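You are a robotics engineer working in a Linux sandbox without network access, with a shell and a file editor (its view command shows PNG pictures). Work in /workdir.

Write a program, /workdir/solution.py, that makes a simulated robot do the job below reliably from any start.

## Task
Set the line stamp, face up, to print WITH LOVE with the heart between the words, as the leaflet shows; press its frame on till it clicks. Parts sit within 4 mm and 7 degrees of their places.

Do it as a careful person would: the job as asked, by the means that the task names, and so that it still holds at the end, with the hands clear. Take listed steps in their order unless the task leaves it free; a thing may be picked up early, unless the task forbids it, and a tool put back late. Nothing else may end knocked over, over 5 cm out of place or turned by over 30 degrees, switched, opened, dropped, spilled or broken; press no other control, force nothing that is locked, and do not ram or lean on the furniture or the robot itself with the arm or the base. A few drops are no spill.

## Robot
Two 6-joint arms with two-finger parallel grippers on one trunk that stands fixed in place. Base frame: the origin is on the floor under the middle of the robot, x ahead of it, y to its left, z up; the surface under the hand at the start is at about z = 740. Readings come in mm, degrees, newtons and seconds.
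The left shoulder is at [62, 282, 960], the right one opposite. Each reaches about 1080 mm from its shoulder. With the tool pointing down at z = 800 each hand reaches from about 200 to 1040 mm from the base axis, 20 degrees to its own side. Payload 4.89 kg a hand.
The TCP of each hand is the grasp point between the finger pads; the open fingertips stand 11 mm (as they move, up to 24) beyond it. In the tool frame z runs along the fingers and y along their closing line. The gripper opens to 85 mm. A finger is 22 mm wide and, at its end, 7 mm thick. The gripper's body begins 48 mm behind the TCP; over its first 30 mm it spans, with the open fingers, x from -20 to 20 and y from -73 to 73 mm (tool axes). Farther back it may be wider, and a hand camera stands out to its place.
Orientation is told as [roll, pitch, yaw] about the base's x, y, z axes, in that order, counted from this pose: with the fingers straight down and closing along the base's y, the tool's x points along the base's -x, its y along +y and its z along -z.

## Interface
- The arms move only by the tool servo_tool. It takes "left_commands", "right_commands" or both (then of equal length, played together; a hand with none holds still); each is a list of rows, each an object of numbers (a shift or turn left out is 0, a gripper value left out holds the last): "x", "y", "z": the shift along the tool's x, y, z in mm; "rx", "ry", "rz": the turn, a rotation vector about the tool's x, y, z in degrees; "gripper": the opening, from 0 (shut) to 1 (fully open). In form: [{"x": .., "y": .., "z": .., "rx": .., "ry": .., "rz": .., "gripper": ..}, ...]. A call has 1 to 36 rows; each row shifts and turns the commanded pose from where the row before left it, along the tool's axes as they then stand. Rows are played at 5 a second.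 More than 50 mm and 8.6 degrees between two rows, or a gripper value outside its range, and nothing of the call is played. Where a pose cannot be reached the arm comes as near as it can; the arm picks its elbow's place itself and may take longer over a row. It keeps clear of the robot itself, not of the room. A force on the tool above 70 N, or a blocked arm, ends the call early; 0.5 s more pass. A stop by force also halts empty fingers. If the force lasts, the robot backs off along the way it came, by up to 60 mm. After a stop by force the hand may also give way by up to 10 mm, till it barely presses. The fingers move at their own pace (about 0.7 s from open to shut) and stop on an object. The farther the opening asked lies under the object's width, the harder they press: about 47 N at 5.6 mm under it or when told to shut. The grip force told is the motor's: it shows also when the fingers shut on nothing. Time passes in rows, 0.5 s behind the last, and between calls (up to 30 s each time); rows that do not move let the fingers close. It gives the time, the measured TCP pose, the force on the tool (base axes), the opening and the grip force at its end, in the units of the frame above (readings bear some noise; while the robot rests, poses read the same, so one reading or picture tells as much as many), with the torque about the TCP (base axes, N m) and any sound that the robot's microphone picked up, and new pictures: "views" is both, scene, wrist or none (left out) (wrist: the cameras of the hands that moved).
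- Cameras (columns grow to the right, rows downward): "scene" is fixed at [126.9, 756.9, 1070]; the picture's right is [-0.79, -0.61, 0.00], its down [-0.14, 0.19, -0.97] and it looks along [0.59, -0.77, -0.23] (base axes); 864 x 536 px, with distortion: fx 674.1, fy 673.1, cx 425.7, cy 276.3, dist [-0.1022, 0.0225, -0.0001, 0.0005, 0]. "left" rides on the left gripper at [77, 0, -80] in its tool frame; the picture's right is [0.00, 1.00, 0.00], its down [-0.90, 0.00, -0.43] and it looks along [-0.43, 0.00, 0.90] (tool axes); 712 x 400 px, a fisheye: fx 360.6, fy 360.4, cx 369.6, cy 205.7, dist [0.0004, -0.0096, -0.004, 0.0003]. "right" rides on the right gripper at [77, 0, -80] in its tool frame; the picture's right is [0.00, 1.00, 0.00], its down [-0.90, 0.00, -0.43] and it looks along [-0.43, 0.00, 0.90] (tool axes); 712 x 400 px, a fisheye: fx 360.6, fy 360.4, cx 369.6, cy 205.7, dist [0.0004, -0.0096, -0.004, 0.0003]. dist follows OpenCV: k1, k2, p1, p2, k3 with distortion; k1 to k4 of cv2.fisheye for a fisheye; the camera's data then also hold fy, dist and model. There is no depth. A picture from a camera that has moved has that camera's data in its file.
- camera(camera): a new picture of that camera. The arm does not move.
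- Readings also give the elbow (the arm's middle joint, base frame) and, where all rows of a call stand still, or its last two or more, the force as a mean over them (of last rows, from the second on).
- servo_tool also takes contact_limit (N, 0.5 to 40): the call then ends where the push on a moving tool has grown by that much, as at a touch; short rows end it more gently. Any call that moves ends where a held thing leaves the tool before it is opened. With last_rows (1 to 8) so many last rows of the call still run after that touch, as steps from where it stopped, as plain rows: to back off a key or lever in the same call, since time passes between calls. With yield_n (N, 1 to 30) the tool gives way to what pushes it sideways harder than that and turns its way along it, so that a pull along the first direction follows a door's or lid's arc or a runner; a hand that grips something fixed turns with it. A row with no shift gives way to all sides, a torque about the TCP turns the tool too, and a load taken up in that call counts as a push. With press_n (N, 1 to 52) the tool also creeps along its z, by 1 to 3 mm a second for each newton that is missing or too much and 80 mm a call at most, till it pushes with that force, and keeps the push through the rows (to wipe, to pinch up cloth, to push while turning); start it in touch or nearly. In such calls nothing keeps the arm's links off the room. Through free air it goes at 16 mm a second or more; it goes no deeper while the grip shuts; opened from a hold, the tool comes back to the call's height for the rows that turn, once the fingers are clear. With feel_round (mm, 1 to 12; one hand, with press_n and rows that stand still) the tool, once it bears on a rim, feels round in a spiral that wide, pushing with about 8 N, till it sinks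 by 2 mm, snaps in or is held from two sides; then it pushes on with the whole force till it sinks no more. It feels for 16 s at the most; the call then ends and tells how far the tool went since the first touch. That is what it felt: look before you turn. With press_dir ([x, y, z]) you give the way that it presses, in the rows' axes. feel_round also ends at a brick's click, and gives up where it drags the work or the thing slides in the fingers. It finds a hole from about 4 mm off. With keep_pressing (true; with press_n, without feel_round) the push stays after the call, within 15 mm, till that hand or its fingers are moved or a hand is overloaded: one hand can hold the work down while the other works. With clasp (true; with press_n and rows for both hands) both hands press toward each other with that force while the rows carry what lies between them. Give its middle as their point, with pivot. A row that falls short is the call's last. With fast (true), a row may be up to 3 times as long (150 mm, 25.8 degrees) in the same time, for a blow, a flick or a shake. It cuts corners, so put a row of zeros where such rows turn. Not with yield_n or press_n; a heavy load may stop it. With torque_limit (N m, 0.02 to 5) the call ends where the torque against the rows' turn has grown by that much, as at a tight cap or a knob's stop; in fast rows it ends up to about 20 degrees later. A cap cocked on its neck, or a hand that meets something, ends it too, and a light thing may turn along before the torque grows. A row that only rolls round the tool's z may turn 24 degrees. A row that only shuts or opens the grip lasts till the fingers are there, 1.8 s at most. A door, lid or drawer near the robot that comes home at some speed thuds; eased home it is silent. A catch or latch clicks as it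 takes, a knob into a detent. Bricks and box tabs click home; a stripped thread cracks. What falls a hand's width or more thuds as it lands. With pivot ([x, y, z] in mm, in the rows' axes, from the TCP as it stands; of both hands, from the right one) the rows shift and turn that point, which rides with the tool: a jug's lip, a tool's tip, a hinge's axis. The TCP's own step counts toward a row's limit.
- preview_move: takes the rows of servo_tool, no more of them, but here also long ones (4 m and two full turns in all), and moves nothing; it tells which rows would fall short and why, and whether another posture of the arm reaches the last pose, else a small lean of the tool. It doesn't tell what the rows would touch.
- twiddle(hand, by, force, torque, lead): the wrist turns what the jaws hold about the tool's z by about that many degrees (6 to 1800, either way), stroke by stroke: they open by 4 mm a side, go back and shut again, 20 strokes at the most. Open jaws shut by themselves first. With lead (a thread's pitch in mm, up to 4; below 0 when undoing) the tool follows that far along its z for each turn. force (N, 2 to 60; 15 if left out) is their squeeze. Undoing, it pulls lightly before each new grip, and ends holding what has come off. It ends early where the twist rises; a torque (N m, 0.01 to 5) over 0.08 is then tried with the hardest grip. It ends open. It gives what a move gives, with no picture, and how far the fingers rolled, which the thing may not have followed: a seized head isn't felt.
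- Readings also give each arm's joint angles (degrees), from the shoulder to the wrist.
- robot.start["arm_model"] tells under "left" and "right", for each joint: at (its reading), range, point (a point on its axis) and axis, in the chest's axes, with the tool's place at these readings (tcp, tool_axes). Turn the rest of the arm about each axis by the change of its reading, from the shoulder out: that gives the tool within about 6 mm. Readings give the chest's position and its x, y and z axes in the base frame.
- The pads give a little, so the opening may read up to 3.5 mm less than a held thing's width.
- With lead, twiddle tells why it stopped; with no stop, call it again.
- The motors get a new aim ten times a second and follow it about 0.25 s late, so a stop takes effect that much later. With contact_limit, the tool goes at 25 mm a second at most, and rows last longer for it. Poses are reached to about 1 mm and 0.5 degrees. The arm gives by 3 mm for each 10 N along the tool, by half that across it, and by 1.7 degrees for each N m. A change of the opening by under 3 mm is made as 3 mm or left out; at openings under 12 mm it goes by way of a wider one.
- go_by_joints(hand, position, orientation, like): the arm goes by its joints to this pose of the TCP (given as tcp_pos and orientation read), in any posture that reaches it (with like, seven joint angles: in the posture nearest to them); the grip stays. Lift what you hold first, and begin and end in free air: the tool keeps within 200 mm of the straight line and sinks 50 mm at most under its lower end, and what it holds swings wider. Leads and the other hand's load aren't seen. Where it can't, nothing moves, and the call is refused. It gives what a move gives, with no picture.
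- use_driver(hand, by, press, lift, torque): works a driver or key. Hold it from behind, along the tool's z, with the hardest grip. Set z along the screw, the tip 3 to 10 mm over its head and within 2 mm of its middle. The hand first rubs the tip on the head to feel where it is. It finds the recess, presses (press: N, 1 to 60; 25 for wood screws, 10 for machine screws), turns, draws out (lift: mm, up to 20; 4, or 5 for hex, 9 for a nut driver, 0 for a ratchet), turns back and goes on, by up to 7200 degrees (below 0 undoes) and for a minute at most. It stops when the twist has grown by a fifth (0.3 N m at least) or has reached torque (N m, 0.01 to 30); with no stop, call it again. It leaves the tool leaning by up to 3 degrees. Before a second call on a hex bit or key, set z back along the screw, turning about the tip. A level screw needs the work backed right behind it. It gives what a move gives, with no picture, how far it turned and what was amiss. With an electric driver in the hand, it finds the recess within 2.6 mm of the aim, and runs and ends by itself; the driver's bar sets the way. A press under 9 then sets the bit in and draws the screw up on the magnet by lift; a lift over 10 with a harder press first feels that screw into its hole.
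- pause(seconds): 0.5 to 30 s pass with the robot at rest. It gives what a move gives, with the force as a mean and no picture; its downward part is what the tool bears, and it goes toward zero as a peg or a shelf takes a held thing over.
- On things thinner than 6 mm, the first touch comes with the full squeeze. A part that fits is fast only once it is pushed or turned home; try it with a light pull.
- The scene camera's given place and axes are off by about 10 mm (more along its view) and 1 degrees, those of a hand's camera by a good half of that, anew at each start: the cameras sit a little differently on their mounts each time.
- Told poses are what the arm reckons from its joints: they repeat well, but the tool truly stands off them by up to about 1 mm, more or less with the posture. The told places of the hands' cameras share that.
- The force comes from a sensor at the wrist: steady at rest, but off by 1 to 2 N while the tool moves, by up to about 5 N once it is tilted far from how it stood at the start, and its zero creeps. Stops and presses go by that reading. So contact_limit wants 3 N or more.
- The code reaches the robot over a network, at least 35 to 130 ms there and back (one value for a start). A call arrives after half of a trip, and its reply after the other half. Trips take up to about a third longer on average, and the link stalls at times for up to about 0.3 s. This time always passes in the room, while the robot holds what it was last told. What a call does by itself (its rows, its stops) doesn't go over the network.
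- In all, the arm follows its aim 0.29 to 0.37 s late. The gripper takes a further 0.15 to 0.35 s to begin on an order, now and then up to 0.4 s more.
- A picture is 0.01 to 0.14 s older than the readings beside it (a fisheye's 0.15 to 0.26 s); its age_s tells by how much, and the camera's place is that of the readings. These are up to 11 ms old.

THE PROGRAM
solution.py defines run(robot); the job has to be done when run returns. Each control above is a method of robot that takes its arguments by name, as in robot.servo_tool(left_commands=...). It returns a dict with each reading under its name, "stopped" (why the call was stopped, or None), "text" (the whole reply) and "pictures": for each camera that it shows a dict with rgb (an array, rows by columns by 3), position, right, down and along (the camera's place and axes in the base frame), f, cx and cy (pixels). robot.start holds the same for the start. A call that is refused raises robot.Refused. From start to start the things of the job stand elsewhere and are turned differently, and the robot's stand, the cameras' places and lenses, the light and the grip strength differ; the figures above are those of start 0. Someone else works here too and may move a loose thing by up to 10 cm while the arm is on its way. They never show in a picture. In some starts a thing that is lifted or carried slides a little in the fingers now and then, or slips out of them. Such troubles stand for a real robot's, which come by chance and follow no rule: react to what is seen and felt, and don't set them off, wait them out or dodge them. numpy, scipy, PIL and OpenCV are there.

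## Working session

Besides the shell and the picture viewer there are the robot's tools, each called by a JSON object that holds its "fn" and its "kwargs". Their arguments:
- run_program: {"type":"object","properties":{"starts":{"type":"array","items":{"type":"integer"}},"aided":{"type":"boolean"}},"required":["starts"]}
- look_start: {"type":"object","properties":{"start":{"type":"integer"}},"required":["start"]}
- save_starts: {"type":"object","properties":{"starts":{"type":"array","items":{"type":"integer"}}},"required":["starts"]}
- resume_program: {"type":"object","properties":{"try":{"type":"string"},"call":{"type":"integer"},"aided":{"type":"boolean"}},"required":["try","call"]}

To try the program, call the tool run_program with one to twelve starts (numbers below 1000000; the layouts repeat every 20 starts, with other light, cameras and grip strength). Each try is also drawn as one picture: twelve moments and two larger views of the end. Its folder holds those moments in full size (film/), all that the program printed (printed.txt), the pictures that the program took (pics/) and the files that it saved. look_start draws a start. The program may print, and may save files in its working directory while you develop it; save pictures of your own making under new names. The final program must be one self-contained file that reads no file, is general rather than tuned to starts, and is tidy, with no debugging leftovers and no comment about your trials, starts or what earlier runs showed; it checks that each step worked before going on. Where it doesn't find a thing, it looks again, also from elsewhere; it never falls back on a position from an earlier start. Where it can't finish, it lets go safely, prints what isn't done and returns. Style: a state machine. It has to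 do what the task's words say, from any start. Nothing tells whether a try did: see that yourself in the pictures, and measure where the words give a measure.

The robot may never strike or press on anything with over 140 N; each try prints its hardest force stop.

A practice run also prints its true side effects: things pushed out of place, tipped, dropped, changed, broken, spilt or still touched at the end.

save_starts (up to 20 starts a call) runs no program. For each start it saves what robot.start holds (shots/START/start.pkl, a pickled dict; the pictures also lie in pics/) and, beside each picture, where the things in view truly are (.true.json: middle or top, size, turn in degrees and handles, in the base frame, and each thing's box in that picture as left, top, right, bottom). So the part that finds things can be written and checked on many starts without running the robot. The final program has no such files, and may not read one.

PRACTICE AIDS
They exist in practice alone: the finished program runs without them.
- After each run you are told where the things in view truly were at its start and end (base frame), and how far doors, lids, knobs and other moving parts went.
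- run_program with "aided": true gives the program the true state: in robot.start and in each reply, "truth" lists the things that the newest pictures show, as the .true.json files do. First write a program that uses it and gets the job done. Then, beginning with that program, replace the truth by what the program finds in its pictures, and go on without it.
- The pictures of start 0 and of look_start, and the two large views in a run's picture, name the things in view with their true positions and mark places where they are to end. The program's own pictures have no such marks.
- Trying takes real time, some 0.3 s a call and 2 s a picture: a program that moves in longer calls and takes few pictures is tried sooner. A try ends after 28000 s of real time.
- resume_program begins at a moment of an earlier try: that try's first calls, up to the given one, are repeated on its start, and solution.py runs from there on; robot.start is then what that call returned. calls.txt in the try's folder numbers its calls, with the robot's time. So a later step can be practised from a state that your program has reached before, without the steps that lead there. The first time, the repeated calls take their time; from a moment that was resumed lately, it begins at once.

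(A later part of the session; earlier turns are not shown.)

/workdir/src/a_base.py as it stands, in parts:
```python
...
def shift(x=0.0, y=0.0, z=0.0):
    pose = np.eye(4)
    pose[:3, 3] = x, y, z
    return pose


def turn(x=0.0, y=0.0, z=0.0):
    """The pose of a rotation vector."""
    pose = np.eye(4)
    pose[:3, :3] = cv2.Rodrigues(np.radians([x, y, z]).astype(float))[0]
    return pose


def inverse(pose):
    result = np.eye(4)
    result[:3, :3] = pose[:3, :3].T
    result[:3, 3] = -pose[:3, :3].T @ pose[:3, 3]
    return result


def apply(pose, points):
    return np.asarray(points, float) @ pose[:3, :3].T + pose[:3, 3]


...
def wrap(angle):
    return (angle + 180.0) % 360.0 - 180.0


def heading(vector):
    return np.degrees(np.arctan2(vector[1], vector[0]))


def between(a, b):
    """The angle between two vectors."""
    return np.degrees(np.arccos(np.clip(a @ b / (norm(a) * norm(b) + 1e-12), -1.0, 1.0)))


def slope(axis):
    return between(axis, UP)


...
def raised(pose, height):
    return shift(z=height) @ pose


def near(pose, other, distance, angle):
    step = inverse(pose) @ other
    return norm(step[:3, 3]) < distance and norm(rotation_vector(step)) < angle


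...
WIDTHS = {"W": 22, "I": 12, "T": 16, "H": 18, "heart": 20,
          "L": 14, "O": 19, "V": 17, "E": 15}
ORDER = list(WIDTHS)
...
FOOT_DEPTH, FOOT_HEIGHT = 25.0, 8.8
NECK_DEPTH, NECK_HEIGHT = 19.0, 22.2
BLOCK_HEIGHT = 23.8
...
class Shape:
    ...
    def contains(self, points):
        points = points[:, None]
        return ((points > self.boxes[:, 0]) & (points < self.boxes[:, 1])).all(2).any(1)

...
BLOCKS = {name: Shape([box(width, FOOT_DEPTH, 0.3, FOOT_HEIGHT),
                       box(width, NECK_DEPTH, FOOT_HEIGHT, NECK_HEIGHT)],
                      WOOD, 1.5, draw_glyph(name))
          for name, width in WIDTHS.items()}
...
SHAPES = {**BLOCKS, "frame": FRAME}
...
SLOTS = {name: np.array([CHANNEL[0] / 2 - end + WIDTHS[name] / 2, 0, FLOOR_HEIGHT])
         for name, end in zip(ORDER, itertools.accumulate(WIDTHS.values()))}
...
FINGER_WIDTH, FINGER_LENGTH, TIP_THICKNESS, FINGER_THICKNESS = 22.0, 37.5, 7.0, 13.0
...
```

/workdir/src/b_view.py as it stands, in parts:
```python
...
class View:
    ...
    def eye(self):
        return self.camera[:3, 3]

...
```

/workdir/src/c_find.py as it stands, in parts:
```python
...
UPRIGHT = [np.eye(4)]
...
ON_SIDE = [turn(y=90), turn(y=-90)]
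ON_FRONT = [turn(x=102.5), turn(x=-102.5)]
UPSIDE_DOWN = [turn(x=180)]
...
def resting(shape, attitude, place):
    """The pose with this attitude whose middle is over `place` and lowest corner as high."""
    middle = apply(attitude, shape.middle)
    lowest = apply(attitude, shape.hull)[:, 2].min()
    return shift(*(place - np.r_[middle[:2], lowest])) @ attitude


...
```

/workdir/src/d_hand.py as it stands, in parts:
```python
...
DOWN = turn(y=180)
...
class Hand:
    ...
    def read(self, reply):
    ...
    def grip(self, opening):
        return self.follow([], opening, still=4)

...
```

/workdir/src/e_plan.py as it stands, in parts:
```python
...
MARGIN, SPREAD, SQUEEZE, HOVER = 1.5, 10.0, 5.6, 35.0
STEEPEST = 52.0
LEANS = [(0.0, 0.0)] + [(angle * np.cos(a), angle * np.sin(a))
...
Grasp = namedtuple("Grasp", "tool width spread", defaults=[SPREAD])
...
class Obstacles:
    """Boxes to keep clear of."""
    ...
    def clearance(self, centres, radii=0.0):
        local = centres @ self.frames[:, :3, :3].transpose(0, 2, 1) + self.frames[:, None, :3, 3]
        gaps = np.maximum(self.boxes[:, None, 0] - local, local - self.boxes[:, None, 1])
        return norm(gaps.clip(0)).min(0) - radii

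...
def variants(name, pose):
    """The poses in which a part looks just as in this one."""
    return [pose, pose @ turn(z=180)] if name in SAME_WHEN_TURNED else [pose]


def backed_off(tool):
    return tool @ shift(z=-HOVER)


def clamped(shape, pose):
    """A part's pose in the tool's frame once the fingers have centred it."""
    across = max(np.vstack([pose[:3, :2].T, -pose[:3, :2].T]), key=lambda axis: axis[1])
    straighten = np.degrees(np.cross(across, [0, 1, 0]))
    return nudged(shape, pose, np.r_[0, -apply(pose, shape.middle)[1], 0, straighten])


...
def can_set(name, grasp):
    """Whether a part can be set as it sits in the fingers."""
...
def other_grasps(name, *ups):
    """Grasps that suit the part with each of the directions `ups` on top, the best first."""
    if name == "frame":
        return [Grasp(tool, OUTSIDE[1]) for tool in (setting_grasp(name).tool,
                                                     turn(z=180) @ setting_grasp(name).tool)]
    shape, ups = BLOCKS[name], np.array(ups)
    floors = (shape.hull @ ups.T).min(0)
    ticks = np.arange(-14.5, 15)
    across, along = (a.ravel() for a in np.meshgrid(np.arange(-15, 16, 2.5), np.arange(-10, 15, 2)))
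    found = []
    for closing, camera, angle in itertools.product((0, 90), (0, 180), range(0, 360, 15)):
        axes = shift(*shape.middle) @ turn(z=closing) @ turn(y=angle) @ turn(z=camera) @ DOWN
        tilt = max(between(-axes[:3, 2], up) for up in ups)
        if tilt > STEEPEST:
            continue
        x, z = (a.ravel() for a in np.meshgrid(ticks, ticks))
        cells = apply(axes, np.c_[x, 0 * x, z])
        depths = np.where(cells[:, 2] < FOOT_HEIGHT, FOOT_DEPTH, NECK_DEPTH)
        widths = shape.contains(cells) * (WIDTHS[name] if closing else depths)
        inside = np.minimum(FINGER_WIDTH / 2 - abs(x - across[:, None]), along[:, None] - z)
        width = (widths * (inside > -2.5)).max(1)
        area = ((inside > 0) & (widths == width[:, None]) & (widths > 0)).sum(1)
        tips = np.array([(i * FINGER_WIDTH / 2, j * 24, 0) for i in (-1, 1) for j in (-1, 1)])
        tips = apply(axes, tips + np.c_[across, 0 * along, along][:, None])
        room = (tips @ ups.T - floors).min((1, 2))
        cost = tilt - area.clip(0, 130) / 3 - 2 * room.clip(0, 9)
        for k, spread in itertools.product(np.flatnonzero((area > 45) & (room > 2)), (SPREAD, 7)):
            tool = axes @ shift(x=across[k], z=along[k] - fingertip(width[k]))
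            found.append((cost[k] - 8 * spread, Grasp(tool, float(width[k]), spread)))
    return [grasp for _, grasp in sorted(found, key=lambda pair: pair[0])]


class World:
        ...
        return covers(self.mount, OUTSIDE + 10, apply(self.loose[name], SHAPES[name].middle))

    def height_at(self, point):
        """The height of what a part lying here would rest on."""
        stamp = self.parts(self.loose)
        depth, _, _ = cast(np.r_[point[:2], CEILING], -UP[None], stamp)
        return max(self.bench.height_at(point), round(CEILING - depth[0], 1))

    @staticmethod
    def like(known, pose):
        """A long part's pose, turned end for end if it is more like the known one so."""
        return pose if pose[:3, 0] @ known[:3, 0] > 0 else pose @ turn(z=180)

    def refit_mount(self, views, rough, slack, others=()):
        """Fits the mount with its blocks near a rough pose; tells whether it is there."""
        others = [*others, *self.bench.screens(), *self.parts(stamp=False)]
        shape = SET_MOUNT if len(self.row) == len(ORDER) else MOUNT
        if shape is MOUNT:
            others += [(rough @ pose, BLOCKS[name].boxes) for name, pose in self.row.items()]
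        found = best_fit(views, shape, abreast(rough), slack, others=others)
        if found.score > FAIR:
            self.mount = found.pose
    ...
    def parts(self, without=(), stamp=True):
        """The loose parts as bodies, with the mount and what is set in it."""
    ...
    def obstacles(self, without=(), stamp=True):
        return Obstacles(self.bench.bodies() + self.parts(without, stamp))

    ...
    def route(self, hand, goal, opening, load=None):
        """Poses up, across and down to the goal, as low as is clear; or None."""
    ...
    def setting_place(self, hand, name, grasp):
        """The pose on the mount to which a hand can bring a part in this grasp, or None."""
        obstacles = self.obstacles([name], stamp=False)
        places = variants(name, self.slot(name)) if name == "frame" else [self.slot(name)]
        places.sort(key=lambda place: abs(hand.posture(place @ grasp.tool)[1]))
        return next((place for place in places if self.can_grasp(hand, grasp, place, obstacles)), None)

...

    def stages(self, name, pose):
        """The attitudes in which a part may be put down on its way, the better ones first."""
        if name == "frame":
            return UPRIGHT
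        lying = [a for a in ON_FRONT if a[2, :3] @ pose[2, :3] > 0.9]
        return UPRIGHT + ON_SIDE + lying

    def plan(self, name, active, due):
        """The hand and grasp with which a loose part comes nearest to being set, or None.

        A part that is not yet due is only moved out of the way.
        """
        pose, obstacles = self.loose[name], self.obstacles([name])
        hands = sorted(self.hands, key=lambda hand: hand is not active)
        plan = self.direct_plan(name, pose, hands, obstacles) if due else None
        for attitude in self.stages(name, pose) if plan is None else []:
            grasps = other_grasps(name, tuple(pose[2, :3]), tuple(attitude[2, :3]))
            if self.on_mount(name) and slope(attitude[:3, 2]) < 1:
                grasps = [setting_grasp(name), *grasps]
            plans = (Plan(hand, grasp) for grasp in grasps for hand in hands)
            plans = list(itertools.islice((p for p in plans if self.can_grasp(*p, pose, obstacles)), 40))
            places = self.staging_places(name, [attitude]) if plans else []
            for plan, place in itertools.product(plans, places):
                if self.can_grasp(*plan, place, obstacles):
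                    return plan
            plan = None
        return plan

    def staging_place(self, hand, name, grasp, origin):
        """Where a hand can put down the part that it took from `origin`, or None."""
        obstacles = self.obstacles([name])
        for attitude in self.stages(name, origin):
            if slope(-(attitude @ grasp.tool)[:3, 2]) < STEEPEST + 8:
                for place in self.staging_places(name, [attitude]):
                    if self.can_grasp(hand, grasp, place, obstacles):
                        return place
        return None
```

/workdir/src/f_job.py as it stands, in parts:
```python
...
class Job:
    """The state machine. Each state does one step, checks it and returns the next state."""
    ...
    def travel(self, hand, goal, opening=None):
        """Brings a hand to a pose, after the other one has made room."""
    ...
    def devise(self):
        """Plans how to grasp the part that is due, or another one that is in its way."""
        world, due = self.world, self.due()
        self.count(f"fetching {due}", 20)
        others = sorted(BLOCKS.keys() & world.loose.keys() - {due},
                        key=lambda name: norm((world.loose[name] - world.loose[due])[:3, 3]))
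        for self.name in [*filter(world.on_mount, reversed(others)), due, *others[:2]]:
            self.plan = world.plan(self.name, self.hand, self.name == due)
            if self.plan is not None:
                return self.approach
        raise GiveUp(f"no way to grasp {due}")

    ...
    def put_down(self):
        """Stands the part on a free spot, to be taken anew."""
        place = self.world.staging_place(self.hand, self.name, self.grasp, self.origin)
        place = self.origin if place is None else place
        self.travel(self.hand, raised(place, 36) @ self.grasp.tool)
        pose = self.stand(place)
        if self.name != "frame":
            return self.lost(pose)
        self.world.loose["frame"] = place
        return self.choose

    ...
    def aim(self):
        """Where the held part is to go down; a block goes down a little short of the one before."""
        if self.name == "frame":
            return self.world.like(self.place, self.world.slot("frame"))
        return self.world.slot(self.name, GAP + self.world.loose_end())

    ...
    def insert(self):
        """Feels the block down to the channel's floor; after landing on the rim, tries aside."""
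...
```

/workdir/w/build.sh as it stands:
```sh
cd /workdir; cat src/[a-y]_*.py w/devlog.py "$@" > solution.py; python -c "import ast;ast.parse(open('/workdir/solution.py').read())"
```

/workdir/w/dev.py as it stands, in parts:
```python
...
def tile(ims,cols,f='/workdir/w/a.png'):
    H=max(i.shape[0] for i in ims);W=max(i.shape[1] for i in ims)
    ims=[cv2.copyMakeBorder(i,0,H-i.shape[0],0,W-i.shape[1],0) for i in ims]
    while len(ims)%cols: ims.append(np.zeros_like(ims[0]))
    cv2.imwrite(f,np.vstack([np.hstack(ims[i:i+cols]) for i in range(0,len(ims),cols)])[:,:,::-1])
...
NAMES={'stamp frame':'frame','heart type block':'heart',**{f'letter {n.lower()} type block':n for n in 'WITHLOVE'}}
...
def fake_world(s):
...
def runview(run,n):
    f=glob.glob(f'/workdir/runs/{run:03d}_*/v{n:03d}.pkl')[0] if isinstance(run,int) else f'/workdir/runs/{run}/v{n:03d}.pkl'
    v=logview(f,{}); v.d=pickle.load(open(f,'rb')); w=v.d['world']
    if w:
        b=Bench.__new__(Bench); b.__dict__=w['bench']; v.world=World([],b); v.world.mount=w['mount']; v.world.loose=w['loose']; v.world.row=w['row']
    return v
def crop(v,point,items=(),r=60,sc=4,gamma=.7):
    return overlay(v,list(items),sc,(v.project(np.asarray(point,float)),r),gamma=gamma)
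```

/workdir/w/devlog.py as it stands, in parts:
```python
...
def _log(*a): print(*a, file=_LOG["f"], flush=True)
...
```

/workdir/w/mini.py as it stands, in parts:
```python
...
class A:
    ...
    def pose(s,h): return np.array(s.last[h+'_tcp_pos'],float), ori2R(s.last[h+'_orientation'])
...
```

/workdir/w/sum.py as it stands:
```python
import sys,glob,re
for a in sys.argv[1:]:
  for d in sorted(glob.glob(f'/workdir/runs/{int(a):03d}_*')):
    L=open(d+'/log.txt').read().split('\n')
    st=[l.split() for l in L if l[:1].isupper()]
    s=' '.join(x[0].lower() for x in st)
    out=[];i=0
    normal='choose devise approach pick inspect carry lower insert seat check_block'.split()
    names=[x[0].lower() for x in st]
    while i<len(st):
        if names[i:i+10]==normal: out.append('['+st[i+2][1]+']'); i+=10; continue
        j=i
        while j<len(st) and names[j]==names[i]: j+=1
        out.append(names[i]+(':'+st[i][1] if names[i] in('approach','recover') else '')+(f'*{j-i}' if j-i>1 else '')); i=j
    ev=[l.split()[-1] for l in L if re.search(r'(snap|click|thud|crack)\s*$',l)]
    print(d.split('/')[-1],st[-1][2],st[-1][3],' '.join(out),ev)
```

View /workdir/w/a.png

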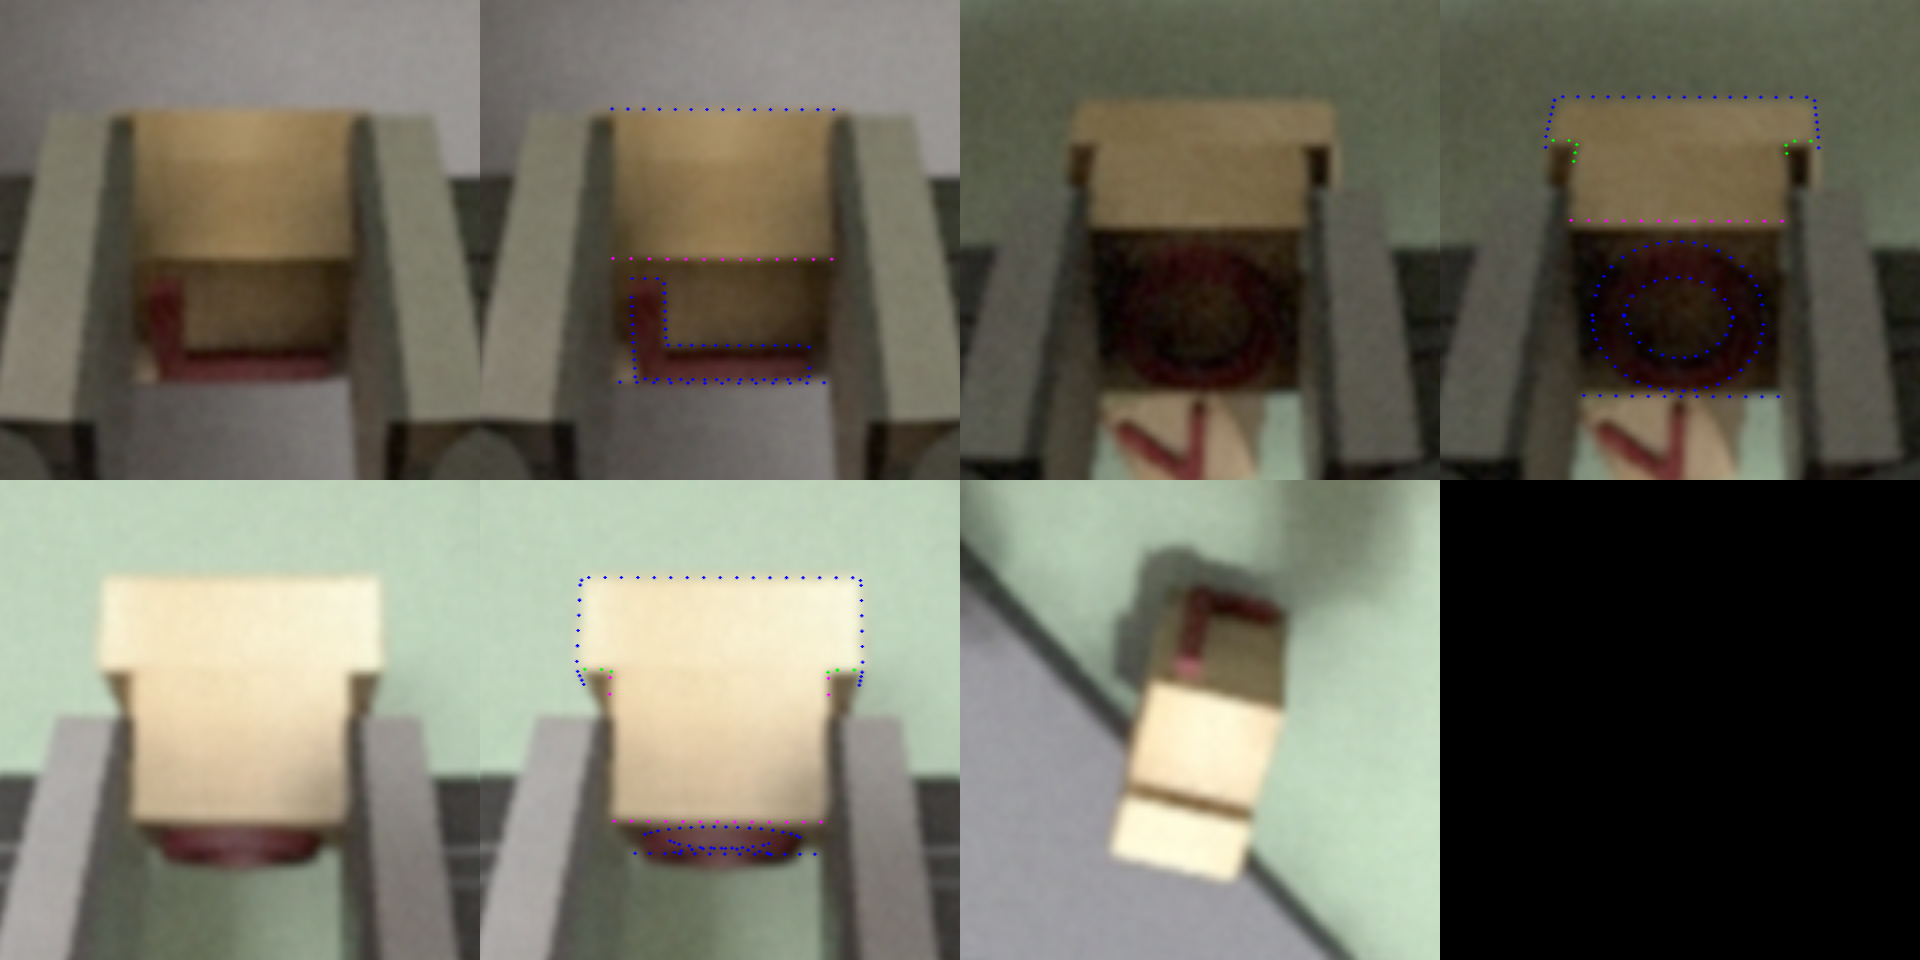

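```bash
cd /workdir; cat > w/t21.py <<'E'
exec(open('/workdir/w/dev.py').read())
ATT={'up':UPRIGHT[0],'s0':ON_SIDE[0],'s1':ON_SIDE[1],'f0':ON_FRONT[0],'f1':ON_FRONT[1],'dn':UPSIDE_DOWN[0]}
def chain(w,n,act):
    txt=''
    for it in range(6):
        pl=w.plan(n,act,True)
        if pl is None: return txt+'FAIL'
        act=h=pl.hand; P=w.loose[n]; tool=P@pl.grasp.tool; txt+=h.name[0]
        if w.route(h,backed_off(tool),30) is None: txt+='!route'
        h.pose=tool; done=False
        for v in variants(n,P):
            g=Grasp(inverse(v)@tool,pl.grasp.width); place=w.setting_place(h,n,g) if can_set(n,g) else None
            if place is not None: done=True; break
        if not done:
            g=pl.grasp; place=w.staging_place(h,n,g,P)
            if place is None: return txt+'NOPLACE'
            txt+=f'[{slope(-tool[:3,2]):.0f}/{slope(-(place@g.tool)[:3,2]):.0f} w{g.width:.0f} {slope(place[:3,2]):.0f}]'
        r=w.route(h,raised(place@g.tool,30),g.width,apply(inverse(g.tool),SHAPES[n].hull))
        if r is None: txt+='!route2'
        h.pose=raised(place@g.tool,40)
        if done: return txt
        w.loose[n]=place
    return txt+'LOOP'
if __name__=='__main__':
  rng=np.random.default_rng(int(sys.argv[1])); keys=sys.argv[3:] or list(ATT)
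  for k in range(int(sys.argv[2])):
    s=int(rng.integers(20)); w,T=fake_world(s); i=int(rng.integers(9)); n=ORDER[i]
    for m in ORDER[:i]: w.row[m]=shift(*SLOTS[m]); del w.loose[m]
    src=w.loose.pop(n)[:3,3]; a=keys[k%len(keys)]
    while True:
        p=src+(w.mount[:3,3]-src)*rng.uniform(0,1)+rng.normal(0,30,3); p[2]=w.bench.height_at(p)
        P=resting(BLOCKS[n],turn(z=rng.uniform(0,360))@ATT[a],p)
        if w.obstacles().clearance(apply(P,BLOCKS[n].hull[:16])+[0,0,.6]).min()>0.1 and w.obstacles().clearance((p+[0,0,12])[None]).min()>8: break
    w.loose[n]=P; t0=time.time()
    near_=Obstacles(w.parts([n])).clearance((p+[0,0,12])[None]).min()
    print(s,n,a,p.round(),'near %.0f'%near_,chain(w,n,w.hands[0]),'%.1fs'%(time.time()-t0),flush=True)
E
sed -i 's/^STEEPEST = 52.0/STEEPEST = 61.0/' src/e_plan.py; python w/t21.py 0 30 f0 f1 dn s0 s1
```

```text
17 L f0 [748. 135. 746.] near 124 l[58/45 w14 0]l 0.4s
10 L f1 [686. -86. 740.] near 12 FAIL 2.1s
7 V dn [648. 300. 746.] near 123 l[45/45 w25 90]r[45/45 w19 0]r 0.8s
1 T s0 [641.   7. 740.] near 15 l[45/45 w19 0]l 0.5s
5 L s1 [683.  48. 740.] near 44 l[0/0 w25 90]l[60/30 w19 0]l 0.8s
6 E f0 [665. 356. 746.] near 341 r[58/45 w15 0]r 0.4s
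6 T f1 [643. 130. 740.] near 115 r[58/45 w16 0]r 0.5s
15 E dn [537. 157. 746.] near 154 r[45/45 w25 90]r[45/45 w19 0]r 0.6s
9 E s0 [776. 203. 746.] near 132 l[0/0 w25 90]l[45/45 w19 0]l 0.6s
0 heart s1 [611. -60. 740.] near 46 r[45/45 w19 0]r 0.5s
8 heart f0 [705. -40. 740.] near 19 l[3/3 w20 102]r[58/45 w20 0]r 1.2s
10 W f1 [728. -40. 740.] near 21 l[58/45 w22 0]l 0.4s
5 W dn [608. 109. 746.] near 54 l[45/45 w25 90]l[45/45 w19 0]l 0.7s
1 L s0 [697. 173. 746.] near 70 l[0/0 w19 90]r[60/30 w19 0]r 0.7s
12 H s1 [608. 162. 740.] near 38 r[45/45 w19 0]r 0.4s
0 E f0 [694. 252. 746.] near 290 l[58/45 w15 0]l 0.4s
2 H f1 [501. 317. 740.] near 86 l[43/60 w18 0]l 0.5s
15 I dn [606. 155. 746.] near 64 l[45/45 w25 90]l[45/45 w19 0]l 0.7s
11 E s0 [637. -19. 740.] near 20 l[0/0 w25 90]l[45/45 w19 0]l 0.6s
0 O s1 [741. 145. 746.] near 116 l[30/60 w19 0]l 0.4s
18 W f0 [672. 100. 740.] near 34 l[43/60 w22 0]l 0.5s
11 E f1 [623.  33. 740.] near 37 l[58/45 w15 0]l 0.4s
4 V dn [594. 149. 740.] near 70 l[45/45 w25 90]l[45/45 w19 0]l 0.7s
2 O s0 [683. -26. 740.] near 38 l[0/0 w25 90]l!route[45/45 w19 0]l 0.7s
5 I s1 [725. -80. 740.] near 42 l[45/45 w19 0]l 0.4s
0 V f0 [656.  48. 740.] near 97 l[58/45 w17 0]l 0.4s
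17 W f1 [680.  68. 740.] near 29 l[58/45 w22 0]l 0.4s
3 W dn [620. 118. 740.] near 34 l[45/45 w25 90]r[45/45 w19 0]r 0.7s
11 E s0 [616.  58. 740.] near 45 l[45/45 w19 0]l 0.4s
15 heart s1 [455. -35. 740.] near 102 l[45/45 w19 0]l 0.4s
```

```bash
cd /workdir; python - <<'E'
import re
p='src/e_plan.py'; s=open(p).read()
old=s[s.index("    ticks = np.arange(-14.5, 15)\n"):s.index("        inside = np.minimum(FINGER_WIDTH")]
new='''    x, z = (a.ravel() for a in np.meshgrid(np.arange(-14.5, 15), np.arange(-14.5, 15)))
    across, along = (a.ravel() for a in np.meshgrid(np.arange(-15, 16, 2.5), np.arange(-10, 15, 2)))
    closings = {"depth": np.eye(4), "width": turn(z=90), "height": turn(x=90)}
    found = []
    for closing, camera, angle in itertools.product(closings, (0, 180), range(0, 360, 15)):
        axes = shift(*shape.middle) @ closings[closing] @ turn(y=angle) @ turn(z=camera) @ DOWN
        tilt = max(between(-axes[:3, 2], up) for up in ups)
        if tilt > STEEPEST:
            continue
        cells = apply(axes, np.c_[x, 0 * x, z])
        sizes = {"depth": np.where(cells[:, 2] < FOOT_HEIGHT, FOOT_DEPTH, NECK_DEPTH),
                 "width": WIDTHS[name], "height": BLOCK_HEIGHT}
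        widths = shape.contains(cells) * sizes[closing]
'''
s=s.replace(old,new)
s=s.replace("cost = tilt - area.clip(0, 130) / 3 - 2 * room.clip(0, 9)","cost = tilt - area.clip(0, 130) / 3 - 2 * room.clip(0, 9) + 40 * (closing == \"height\")")
s=s.replace("across = max(np.vstack([pose[:3, :2].T, -pose[:3, :2].T]), key=lambda axis: axis[1])","across = max(np.vstack([pose[:3, :3].T, -pose[:3, :3].T]), key=lambda axis: axis[1])")
open(p,'w').write(s)
E
cat > w/t22.py <<'E'
exec(open('/workdir/w/t21.py').read().split("if __name__")[0])
rng=np.random.default_rng(int(sys.argv[1])); keys=sys.argv[3:] or list(ATT); bad=0
for k in range(int(sys.argv[2])):
    s=int(rng.integers(20)); w,T=fake_world(s); i=int(rng.integers(9)); n=ORDER[i]
    for m in ORDER[:i]: w.row[m]=shift(*SLOTS[m]); del w.loose[m]
    w.loose.pop(n); a=keys[k%len(keys)]; sh=BLOCKS[n]
    while True:
        loc=np.array([rng.uniform(-110,110),rng.uniform(-50,50),0]); p=apply(w.mount,loc); p[2]=w.height_at(p)
        yaw=rng.uniform(0,360) if p[2]<750 or p[2]>760 else heading(w.mount[:3,0])+90*rng.integers(4)
        P=resting(sh,turn(z=yaw)@ATT[a],p)
        c=w.obstacles().clearance(apply(P,sh.points)+[0,0,.6]).min(); c2=Obstacles(w.parts()).clearance(apply(P,sh.points)).min()
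        if c>0.05 and c2<4: break
    w.loose[n]=P; t0=time.time(); r=chain(w,n,w.hands[0])
    if 'FAIL' in r or '!' in r or 'NO' in r or 'LOOP' in r: bad+=1; print(s,n,a,loc.round(),p[2],'yaw %.0f'%wrap(yaw-heading(w.mount[:3,0])),r,'%.1fs'%(time.time()-t0),flush=True)
print('bad',bad)
E
time python w/t22.py 0 120
```

```text
18 H dn [56. 41.  0.] 740.0 yaw -151 FAIL 0.2s
3 O dn [ 76. -36.   0.] 740.0 yaw -3 FAIL 0.3s
bad 2
real	1m25.966s
user	1m25.102s
sys	0m0.539s
```

```bash
cd /workdir; python - <<'E'
p='src/e_plan.py'; s=open(p).read()
old=s[s.index("    def stages(self, name, pose):"):s.index("    def plan(self, name, active, due):")]
new='''    @staticmethod
    def stages(name):
        """The attitudes in which a part may be put down on its way, the better ones first."""
        return UPRIGHT if name == "frame" else UPRIGHT + ON_SIDE + ON_FRONT

'''
s=s.replace(old,new).replace("self.stages(name, pose)","self.stages(name)").replace("self.stages(name, origin)","self.stages(name)")
s=s.replace('''def staging_place(self, hand, name, grasp, origin):
        """Where a hand can put down the part that it took from `origin`, or None."""''','''def staging_place(self, hand, name, grasp):
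        """Where a hand can put down the part that it holds, or None."""''')
open(p,'w').write(s)
p='src/f_job.py'; s=open(p).read()
s=s.replace("self.world.staging_place(self.hand, self.name, self.grasp, self.origin)","self.world.staging_place(self.hand, self.name, self.grasp)")
old=s[s.index("        others = sorted(BLOCKS.keys() & world.loose.keys() - {due},"):s.index("            self.plan = world.plan(self.name")]
new='''        others = [name for name in ORDER if name in world.loose and name != due]
        crowding = [name for name in others if near(world.loose[name], world.loose[due], 70, np.inf)]
        for self.name in [*filter(world.on_mount, reversed(others)), due, *crowding]:
'''
s=s.replace(old,new)
open(p,'w').write(s)
E
sed -i 's/w.staging_place(h,n,g,P)/w.staging_place(h,n,g)/' w/t21.py
cat > w/drop.py <<'E'


# ---- dev only: lets each block fall once near the mount
_carry = Job.carry
_dropped = set()
def _dropping_carry(self):
    if self.name in _dropped or self.name == "frame":
        return _carry(self)
    _dropped.add(self.name)
    rng = np.random.default_rng(int(abs(self.world.bench.mat[0, 3] * 7 + self.hands[0].camera[0, 3] * 1000)) + len(_dropped))
    local = np.array([rng.uniform(-85, 85), rng.uniform(-28, 28), 0])
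    pose = shift(*apply(self.world.mount, local)) @ shift(z=48) @ turn(z=heading(self.aim()[:3, 0]) + rng.uniform(-25, 25))
    self.travel(self.hand, pose @ self.grasp.tool)
    _log("   DROP", self.name, local)
    self.hand.grip(30)
    self.hand.squeeze = 0
    raise Setback
Job.carry = _dropping_carry
E
sh w/build.sh w/drop.py; python w/t22.py 1 60 dn
```

```text
7 T dn [ 16. -34.   0.] 740.0 yaw -87 FAIL 0.4s
7 H dn [ 55. -42.   0.] 740.0 yaw 43 FAIL 0.6s
1 V dn [82. 37.  0.] 740.0 yaw -105 FAIL 0.8s
bad 3
```

{"fn": "run_program", "kwargs": {"starts": [4,6], "aided": true}}

```text
start 4: the program ran to its end; ended at 1439 s after 864 calls; force stops 0; side effects: none; picture: runs/021_start4/film.png
truly, at the start (base frame, mm): stamp mount middle [702.0, 107.0, 752.0], turned 32.0 degrees; letter w type block middle [695.0, 298.0, 758.0], turned -8.0 degrees; letter i type block middle [723.0, 212.0, 752.0], turned -179.0 degrees; letter t type block middle [800.0, 348.0, 758.0], turned -92.0 degrees; letter h type block middle [558.0, 450.0, 752.0], turned -124.0 degrees; heart type block middle [597.0, 492.0, 752.0], turned 102.0 degrees; letter l type block middle [743.0, 318.0, 758.0], turned 77.0 degrees; letter o type block middle [827.0, 401.0, 758.0], turned -127.0 degrees; letter v type block middle [573.0, 275.0, 752.0], turned -92.0 degrees; letter e type block middle [665.0, 369.0, 758.0], turned -14.0 degrees; stamp frame middle [668.0, -230.0, 757.0], turned -108.0 degrees; frame rest middle [668.0, -230.0, 746.0], turned -108.0 degrees; type board middle [722.0, 369.0, 743.0], turned -82.0 degrees; line stamp leaflet middle [924.0, -3.0, 873.0], turned -87.0 degrees
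truly, at the end (base frame, mm): stamp mount middle [703.0, 108.0, 752.0], turned 32.0 degrees; letter w type block middle [759.0, 143.0, 767.0], turned 32.0 degrees; letter i type block middle [650.0, 76.0, 771.0], turned -135.0 degrees; letter t type block middle [800.0, 348.0, 758.0], turned -92.0 degrees; letter h type block middle [558.0, 450.0, 752.0], turned -124.0 degrees; heart type block middle [597.0, 492.0, 752.0], turned 102.0 degrees; letter l type block middle [743.0, 318.0, 758.0], turned 77.0 degrees; letter o type block middle [827.0, 401.0, 758.0], turned -127.0 degrees; letter v type block middle [573.0, 275.0, 752.0], turned -92.0 degrees; letter e type block middle [665.0, 369.0, 758.0], turned -14.0 degrees; stamp frame middle [668.0, -230.0, 757.0], turned -108.0 degrees; front panel middle [633.0, -658.0, 779.0], turned 90.0 degrees; end wall middle [725.0, -627.0, 783.0], turned -90.0 degrees; pen divider middle [725.0, -671.0, 779.0], turned -90.0 degrees; panel rack middle [688.0, -737.0, 746.0], turned -90.0 degrees
Not done (finding all parts: no success in 16 tries). Still to be set: I, T, H, heart, L, O, V, E, frame.

start 6: the program ran to its end; ended at 2131 s after 1183 calls; force stops 0; side effects: none; picture: runs/021_start6/film.png
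truly, at the start (base frame, mm): stamp mount middle [612.0, -4.0, 752.0], turned 170.0 degrees; letter w type block middle [644.0, 279.0, 758.0], turned -62.0 degrees; letter i type block middle [534.0, 71.0, 752.0], turned 155.0 degrees; letter t type block middle [662.0, 133.0, 752.0], turned 33.0 degrees; letter h type block middle [756.0, 484.0, 752.0], turned 164.0 degrees; heart type block middle [877.0, 412.0, 752.0], turned -136.0 degrees; letter l type block middle [595.0, 279.0, 758.0], turned 90.0 degrees; letter o type block middle [489.0, 496.0, 752.0], turned 147.0 degrees; letter v type block middle [601.0, 490.0, 752.0], turned -94.0 degrees; letter e type block middle [604.0, 392.0, 758.0], turned 165.0 degrees; stamp frame middle [549.0, -219.0, 757.0], turned -89.0 degrees; frame rest middle [549.0, -219.0, 746.0], turned -89.0 degrees; line stamp leaflet middle [842.0, -14.0, 873.0], turned -92.0 degrees; type board middle [595.0, 347.0, 743.0], turned -90.0 degrees
truly, at the end (base frame, mm): stamp mount middle [620.0, -4.0, 752.0], turned 170.0 degrees; letter w type block middle [685.0, -15.0, 767.0], turned -10.0 degrees; letter i type block middle [669.0, -13.0, 767.0], turned -10.0 degrees; letter t type block middle [655.0, -10.0, 767.0], turned -10.0 degrees; letter h type block middle [638.0, -7.0, 767.0], turned 170.0 degrees; heart type block middle [619.0, -4.0, 767.0], turned -10.0 degrees; letter l type block middle [603.0, -1.0, 767.0], turned -10.0 degrees; letter o type block middle [655.0, -13.0, 791.0], turned 155.0 degrees; letter v type block middle [601.0, 490.0, 752.0], turned -94.0 degrees; letter e type block middle [604.0, 392.0, 758.0], turned 165.0 degrees; stamp frame middle [549.0, -219.0, 757.0], turned -89.0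 degrees; front panel middle [533.0, -658.0, 779.0], turned 90.0 degrees; end wall middle [625.0, -627.0, 783.0], turned -90.0 degrees; pen divider middle [625.0, -671.0, 779.0], turned -90.0 degrees; panel rack middle [588.0, -737.0, 746.0], turned -90.0 degrees; type board middle [595.0, 347.0, 743.0], turned -90.0 degrees
Not done (finding all parts: no success in 16 tries). Still to be set: O, V, E, frame.
```

```bash
cd /workdir; python w/sum.py 21 | cut -c1-1500; grep -n -A32 "DROP" runs/021_start4/log.txt | grep -E "DROP|view|read|fit|^[0-9]+-[A-Z]" | cut -c1-200
```

```text
021_start4 t=1434 cpu=295 survey identify*10 puzzle choose devise approach:W pick inspect recover:W identify*2 puzzle*2 choose survey identify*2 puzzle*2 choose devise approach:W pick inspect put_down identify*2 puzzle [W] choose devise approach:I pick inspect recover:I identify*2 puzzle*2 choose survey identify*4 puzzle*2 identify*2 puzzle*2 identify*2 puzzle*2 identify*2 puzzle*2 identify*2 puzzle*2 identify*2 puzzle*2 choose survey identify*4 puzzle*2 identify*2 puzzle*2 identify*2 puzzle*2 identify*2 puzzle*2 identify*2 puzzle*2 identify*2 puzzle*2 identify*2 puzzle*2 choose survey identify*4 puzzle*2 identify*2 puzzle*2 identify*2 puzzle*2 identify*2 puzzle*2 identify*2 puzzle*2 identify*2 puzzle*2 identify*2 puzzle*2 choose survey identify*4 puzzle*2 identify*2 puzzle*2 identify*2 puzzle*2 identify*2 puzzle*2 identify*2 puzzle*2 identify*2 puzzle*2 identify*2 puzzle*2 choose survey identify*4 puzzle*2 identify recover:I identify*2 puzzle*2 identify*2 puzzle*2 identify*2 puzzle*2 identify*2 puzzle*2 identify*2 puzzle*2 identify*2 puzzle*2 choose survey identify*4 puzzle*2 identify*2 puzzle*2 identify*2 puzzle*2 identify*2 puzzle*2 identify*2 puzzle*2 identify*2 puzzle*2 identify*2 puzzle*2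 choose survey identify*4 puzzle*2 identify*2 puzzle*2 identify*2 puzzle*2 identify*2 puzzle*2 identify*2 puzzle*2 identify*2 puzzle*2 choose survey identify*4 puzzle*2 identify*2 puzzle*2 identify*2 puzzle*2 identify*2 puzzle*2 identify*2 puzzle*2 identify*2 puzzle*2 identify*2 puzzle*
021_start6 t=2125 cpu=384 survey identify*10 puzzle choose devise approach:W pick inspect recover:W identify*2 puzzle*2 choose survey identify*2 puzzle*2 identify*3 puzzle*2 identify*3 puzzle*2 identify*2 puzzle*2 identify*2 puzzle*2 identify*2 puzzle*2 identify*2 puzzle*2 identify*2 puzzle*2 identify*2 puzzle*2 choose survey identify*2 puzzle*2 choose devise approach:W pick inspect put_down identify*2 puzzle*2 choose devise approach:W pick inspect put_down identify*2 puzzle [W] choose devise approach:I pick inspect recover:I identify*2 puzzle*2 choose survey identify*2 puzzle*2 choose devise approach:I pick inspect put_down identify*2 puzzle*2 choose devise approach:I pick inspect put_down identify*2 puzzle [I] choose devise approach:T pick inspect recover:T identify*2 puzzle*2 choose survey identify*2 puzzle*2 choose devise approach:T pick inspect put_down identify*2 puzzle [T] choose devise approach:H pick inspect recover:H identify*2 puzzle*2 choose survey identify*2 puzzle*2 choose devise approach:H pick inspect put_down identify*2 puzzle [H] choose devise approach:heart pick inspect recover:heart identify*2 puzzle*2 choose survey identify*2 puzzle*2 choose devise approach:heart devise approach:heart pick inspect put_down identify*2 puzzle*2 choose devise approach:heart pick inspect put_down identify*2 puzzle*2 choose devise approach:heart pick inspect put_down identify*2 puzzle [heart] choose devise approach:L pick inspect recover:L identify*2 puzzle*2 choose survey ide
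81:   DROP W [ -0.74 -16.25   0.  ]
83-RECOVER W t=104 cpu=23
86-IDENTIFY W t=107 cpu=23
88-   view 20 left
89-   read [] 
90-IDENTIFY W t=109 cpu=23
91-PUZZLE W t=109 cpu=23
92-   read [] 
93-PUZZLE W t=109 cpu=24
94-CHOOSE W t=109 cpu=24
95-SURVEY W t=109 cpu=24
97-   view 21 left
99-   view 22 left
101-   view 23 left
103-   view 24 left
106-   view 25 right
108-   view 26 right
110-   view 27 right
112-   view 28 right
113-   fit frame 0.64/2915 [ 667.1 -230.1  753.    72.1    0. ] moved [-0.24  0.29  0.01 -0.   -0.    0.12]
215:   DROP I [-51.32  10.51   0.  ]
217-RECOVER I t=261 cpu=42
220-IDENTIFY I t=264 cpu=42
222-   view 41 left
223-   read [] 
224-IDENTIFY I t=267 cpu=43
225-PUZZLE I t=267 cpu=43
226-   read [] 
227-PUZZLE I t=267 cpu=43
228-CHOOSE I t=267 cpu=43
229-SURVEY I t=267 cpu=43
231-   view 42 left
233-   view 43 left
235-   view 44 left
237-   view 45 left
240-   view 46 right
242-   view 47 right
244-   view 48 right
246-   view 49 right
247-   fit frame 0.57/2944 [ 667.2 -230.2  753.    72.1    0. ] moved [-0.25  0.21  0.   -0.    0.    0.13]
```

```bash
cd /workdir; grep -n -A22 "DROP" runs/021_start6/log.txt | grep -E "DROP|view|read|fit" | cut -c1-200
```

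```text
82:   DROP W [-24.44 -14.77   0.  ]
89-   view 20 left
90-   read [] 
93-   read [] 
98-   view 21 left
100-   view 22 left
102-   view 23 left
104-   view 24 left
353:   DROP I [66.04 27.84  0.  ]
360-   view 65 left
361-   read [] 
364-   read [] 
369-   view 66 left
371-   view 67 left
373-   view 68 left
375-   view 69 left
516:   DROP T [-81.76   9.38   0.  ]
523-   view 90 left
524-   read [('V', 0.35, 9), ('V', 0.35, 9), ('O', 0.31, 9), ('O', 0.31, 9), ('H', 0.3, 9)] [534.9  17.7 762.8  -9.8   8.9]
527-   read [('T', 0.49, 107), ('T', 0.45, 90), ('T', 0.45, 90), ('T', 0.31, 90), ('T', 0.21, 147)] [534.8  28.4 780.   -9.8 107. ]
529-   view 91 left
530-   read [('T', 0.2, 92), ('T', 0.19, 92), ('T', 0.19, 90), ('T', 0.19, 90), ('T', 0.18, 107)] [539.7  -3.4 761.7  14.1  91.9]
535-   view 92 left
537-   view 93 left
648:   DROP H [37.9  -1.35  0.  ]
655-   view 112 left
656-   read [] 
659-   read [] 
664-   view 113 left
666-   view 114 left
668-   view 115 left
670-   view 116 left
781:   DROP heart [-61.88  21.4    0.  ]
788-   view 133 left
789-   read [] 
792-   read [('heart', 0.31, 120), ('heart', 0.3, 120)] [536.3  21.2 771.  -97.4 120.2]
794-   view 134 left
795-   read [('heart', 0.29, 104), ('heart', 0.29, 104), ('heart', 0.28, 115), ('heart', 0.26, 115), ('heart', 0.2, 180)] [542.9  28.3 779.2 169.9 103.9]
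800-   view 135 left
802-   view 136 left
987:   DROP L [-60.02  -5.53   0.  ]
994-   view 165 left
995-   read [] 
998-   read [('L', 0.47, 92), ('L', 0.46, 92), ('L', 0.4, 90), ('L', 0.34, 90), ('L', 0.13, 80)] [533.1  -4.1 776.7 -99.7  92.3]
1000-   view 166 left
1001-   read [('L', 0.19, 90), ('L', 0.19, 90), ('L', 0.18, 90), ('L', 0.16, 90), ('L', 0.13, 90)] [546.7 -14.6 762.   70.4  90. ]
1006-   view 167 left
1008-   view 168 left
1117:   DROP O [36.63 -1.3   0.  ]
1124-   view 187 left
1125-   read [] 
1128-   read [] 
1133-   view 188 left
1135-   view 189 left
1137-   view 190 left
1139-   view 191 left
```

```bash
cd /workdir; cat > w/t23.py <<'E'
import sys; sys.path.insert(0,'/workdir/w')
from dev import *
ims=[]
for r,n in [('021_start4',20),('021_start4',41)]+[('021_start6',n) for n in (20,65,90,91,112,133,134,165,166,187)]:
    v=runview(r,n); t=[t for k,t in v.d['truth'].items() if NAMES.get(k)==v.d['part']][0]
    print(r,n,v.d['part'],t['centre'],t['yaw'],t['foot_top_z'])
    ims.append(crop(v,t['centre'],[],80,3,gamma=1))
tile(ims,4)
E
python w/t23.py
```

```text
021_start4 20 W [764.0, 35.0, 751.0] 21.0 [740.0, 762.0]
021_start4 41 I [650.0, 76.0, 771.0] -135.0 [755.0, 788.0]
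021_start6 20 W [580.0, -74.0, 752.0] -19.0 [740.0, 764.0]
021_start6 65 I [677.0, 36.0, 751.0] -54.0 [736.0, 766.0]
021_start6 90 T [508.0, 26.0, 751.0] -143.0 [736.0, 766.0]
021_start6 91 T [508.0, 26.0, 751.0] -143.0 [736.0, 766.0]
021_start6 112 H [654.0, -151.0, 749.0] 142.0 [740.0, 758.0]
021_start6 133 heart [576.0, 82.0, 751.0] -37.0 [736.0, 766.0]
021_start6 134 heart [576.0, 82.0, 751.0] -37.0 [736.0, 766.0]
021_start6 165 L [627.0, 113.0, 747.0] -37.0 [740.0, 754.0]
021_start6 166 L [627.0, 113.0, 747.0] -37.0 [740.0, 754.0]
021_start6 187 O [655.0, -13.0, 791.0] 155.0 [779.0, 803.0]
```

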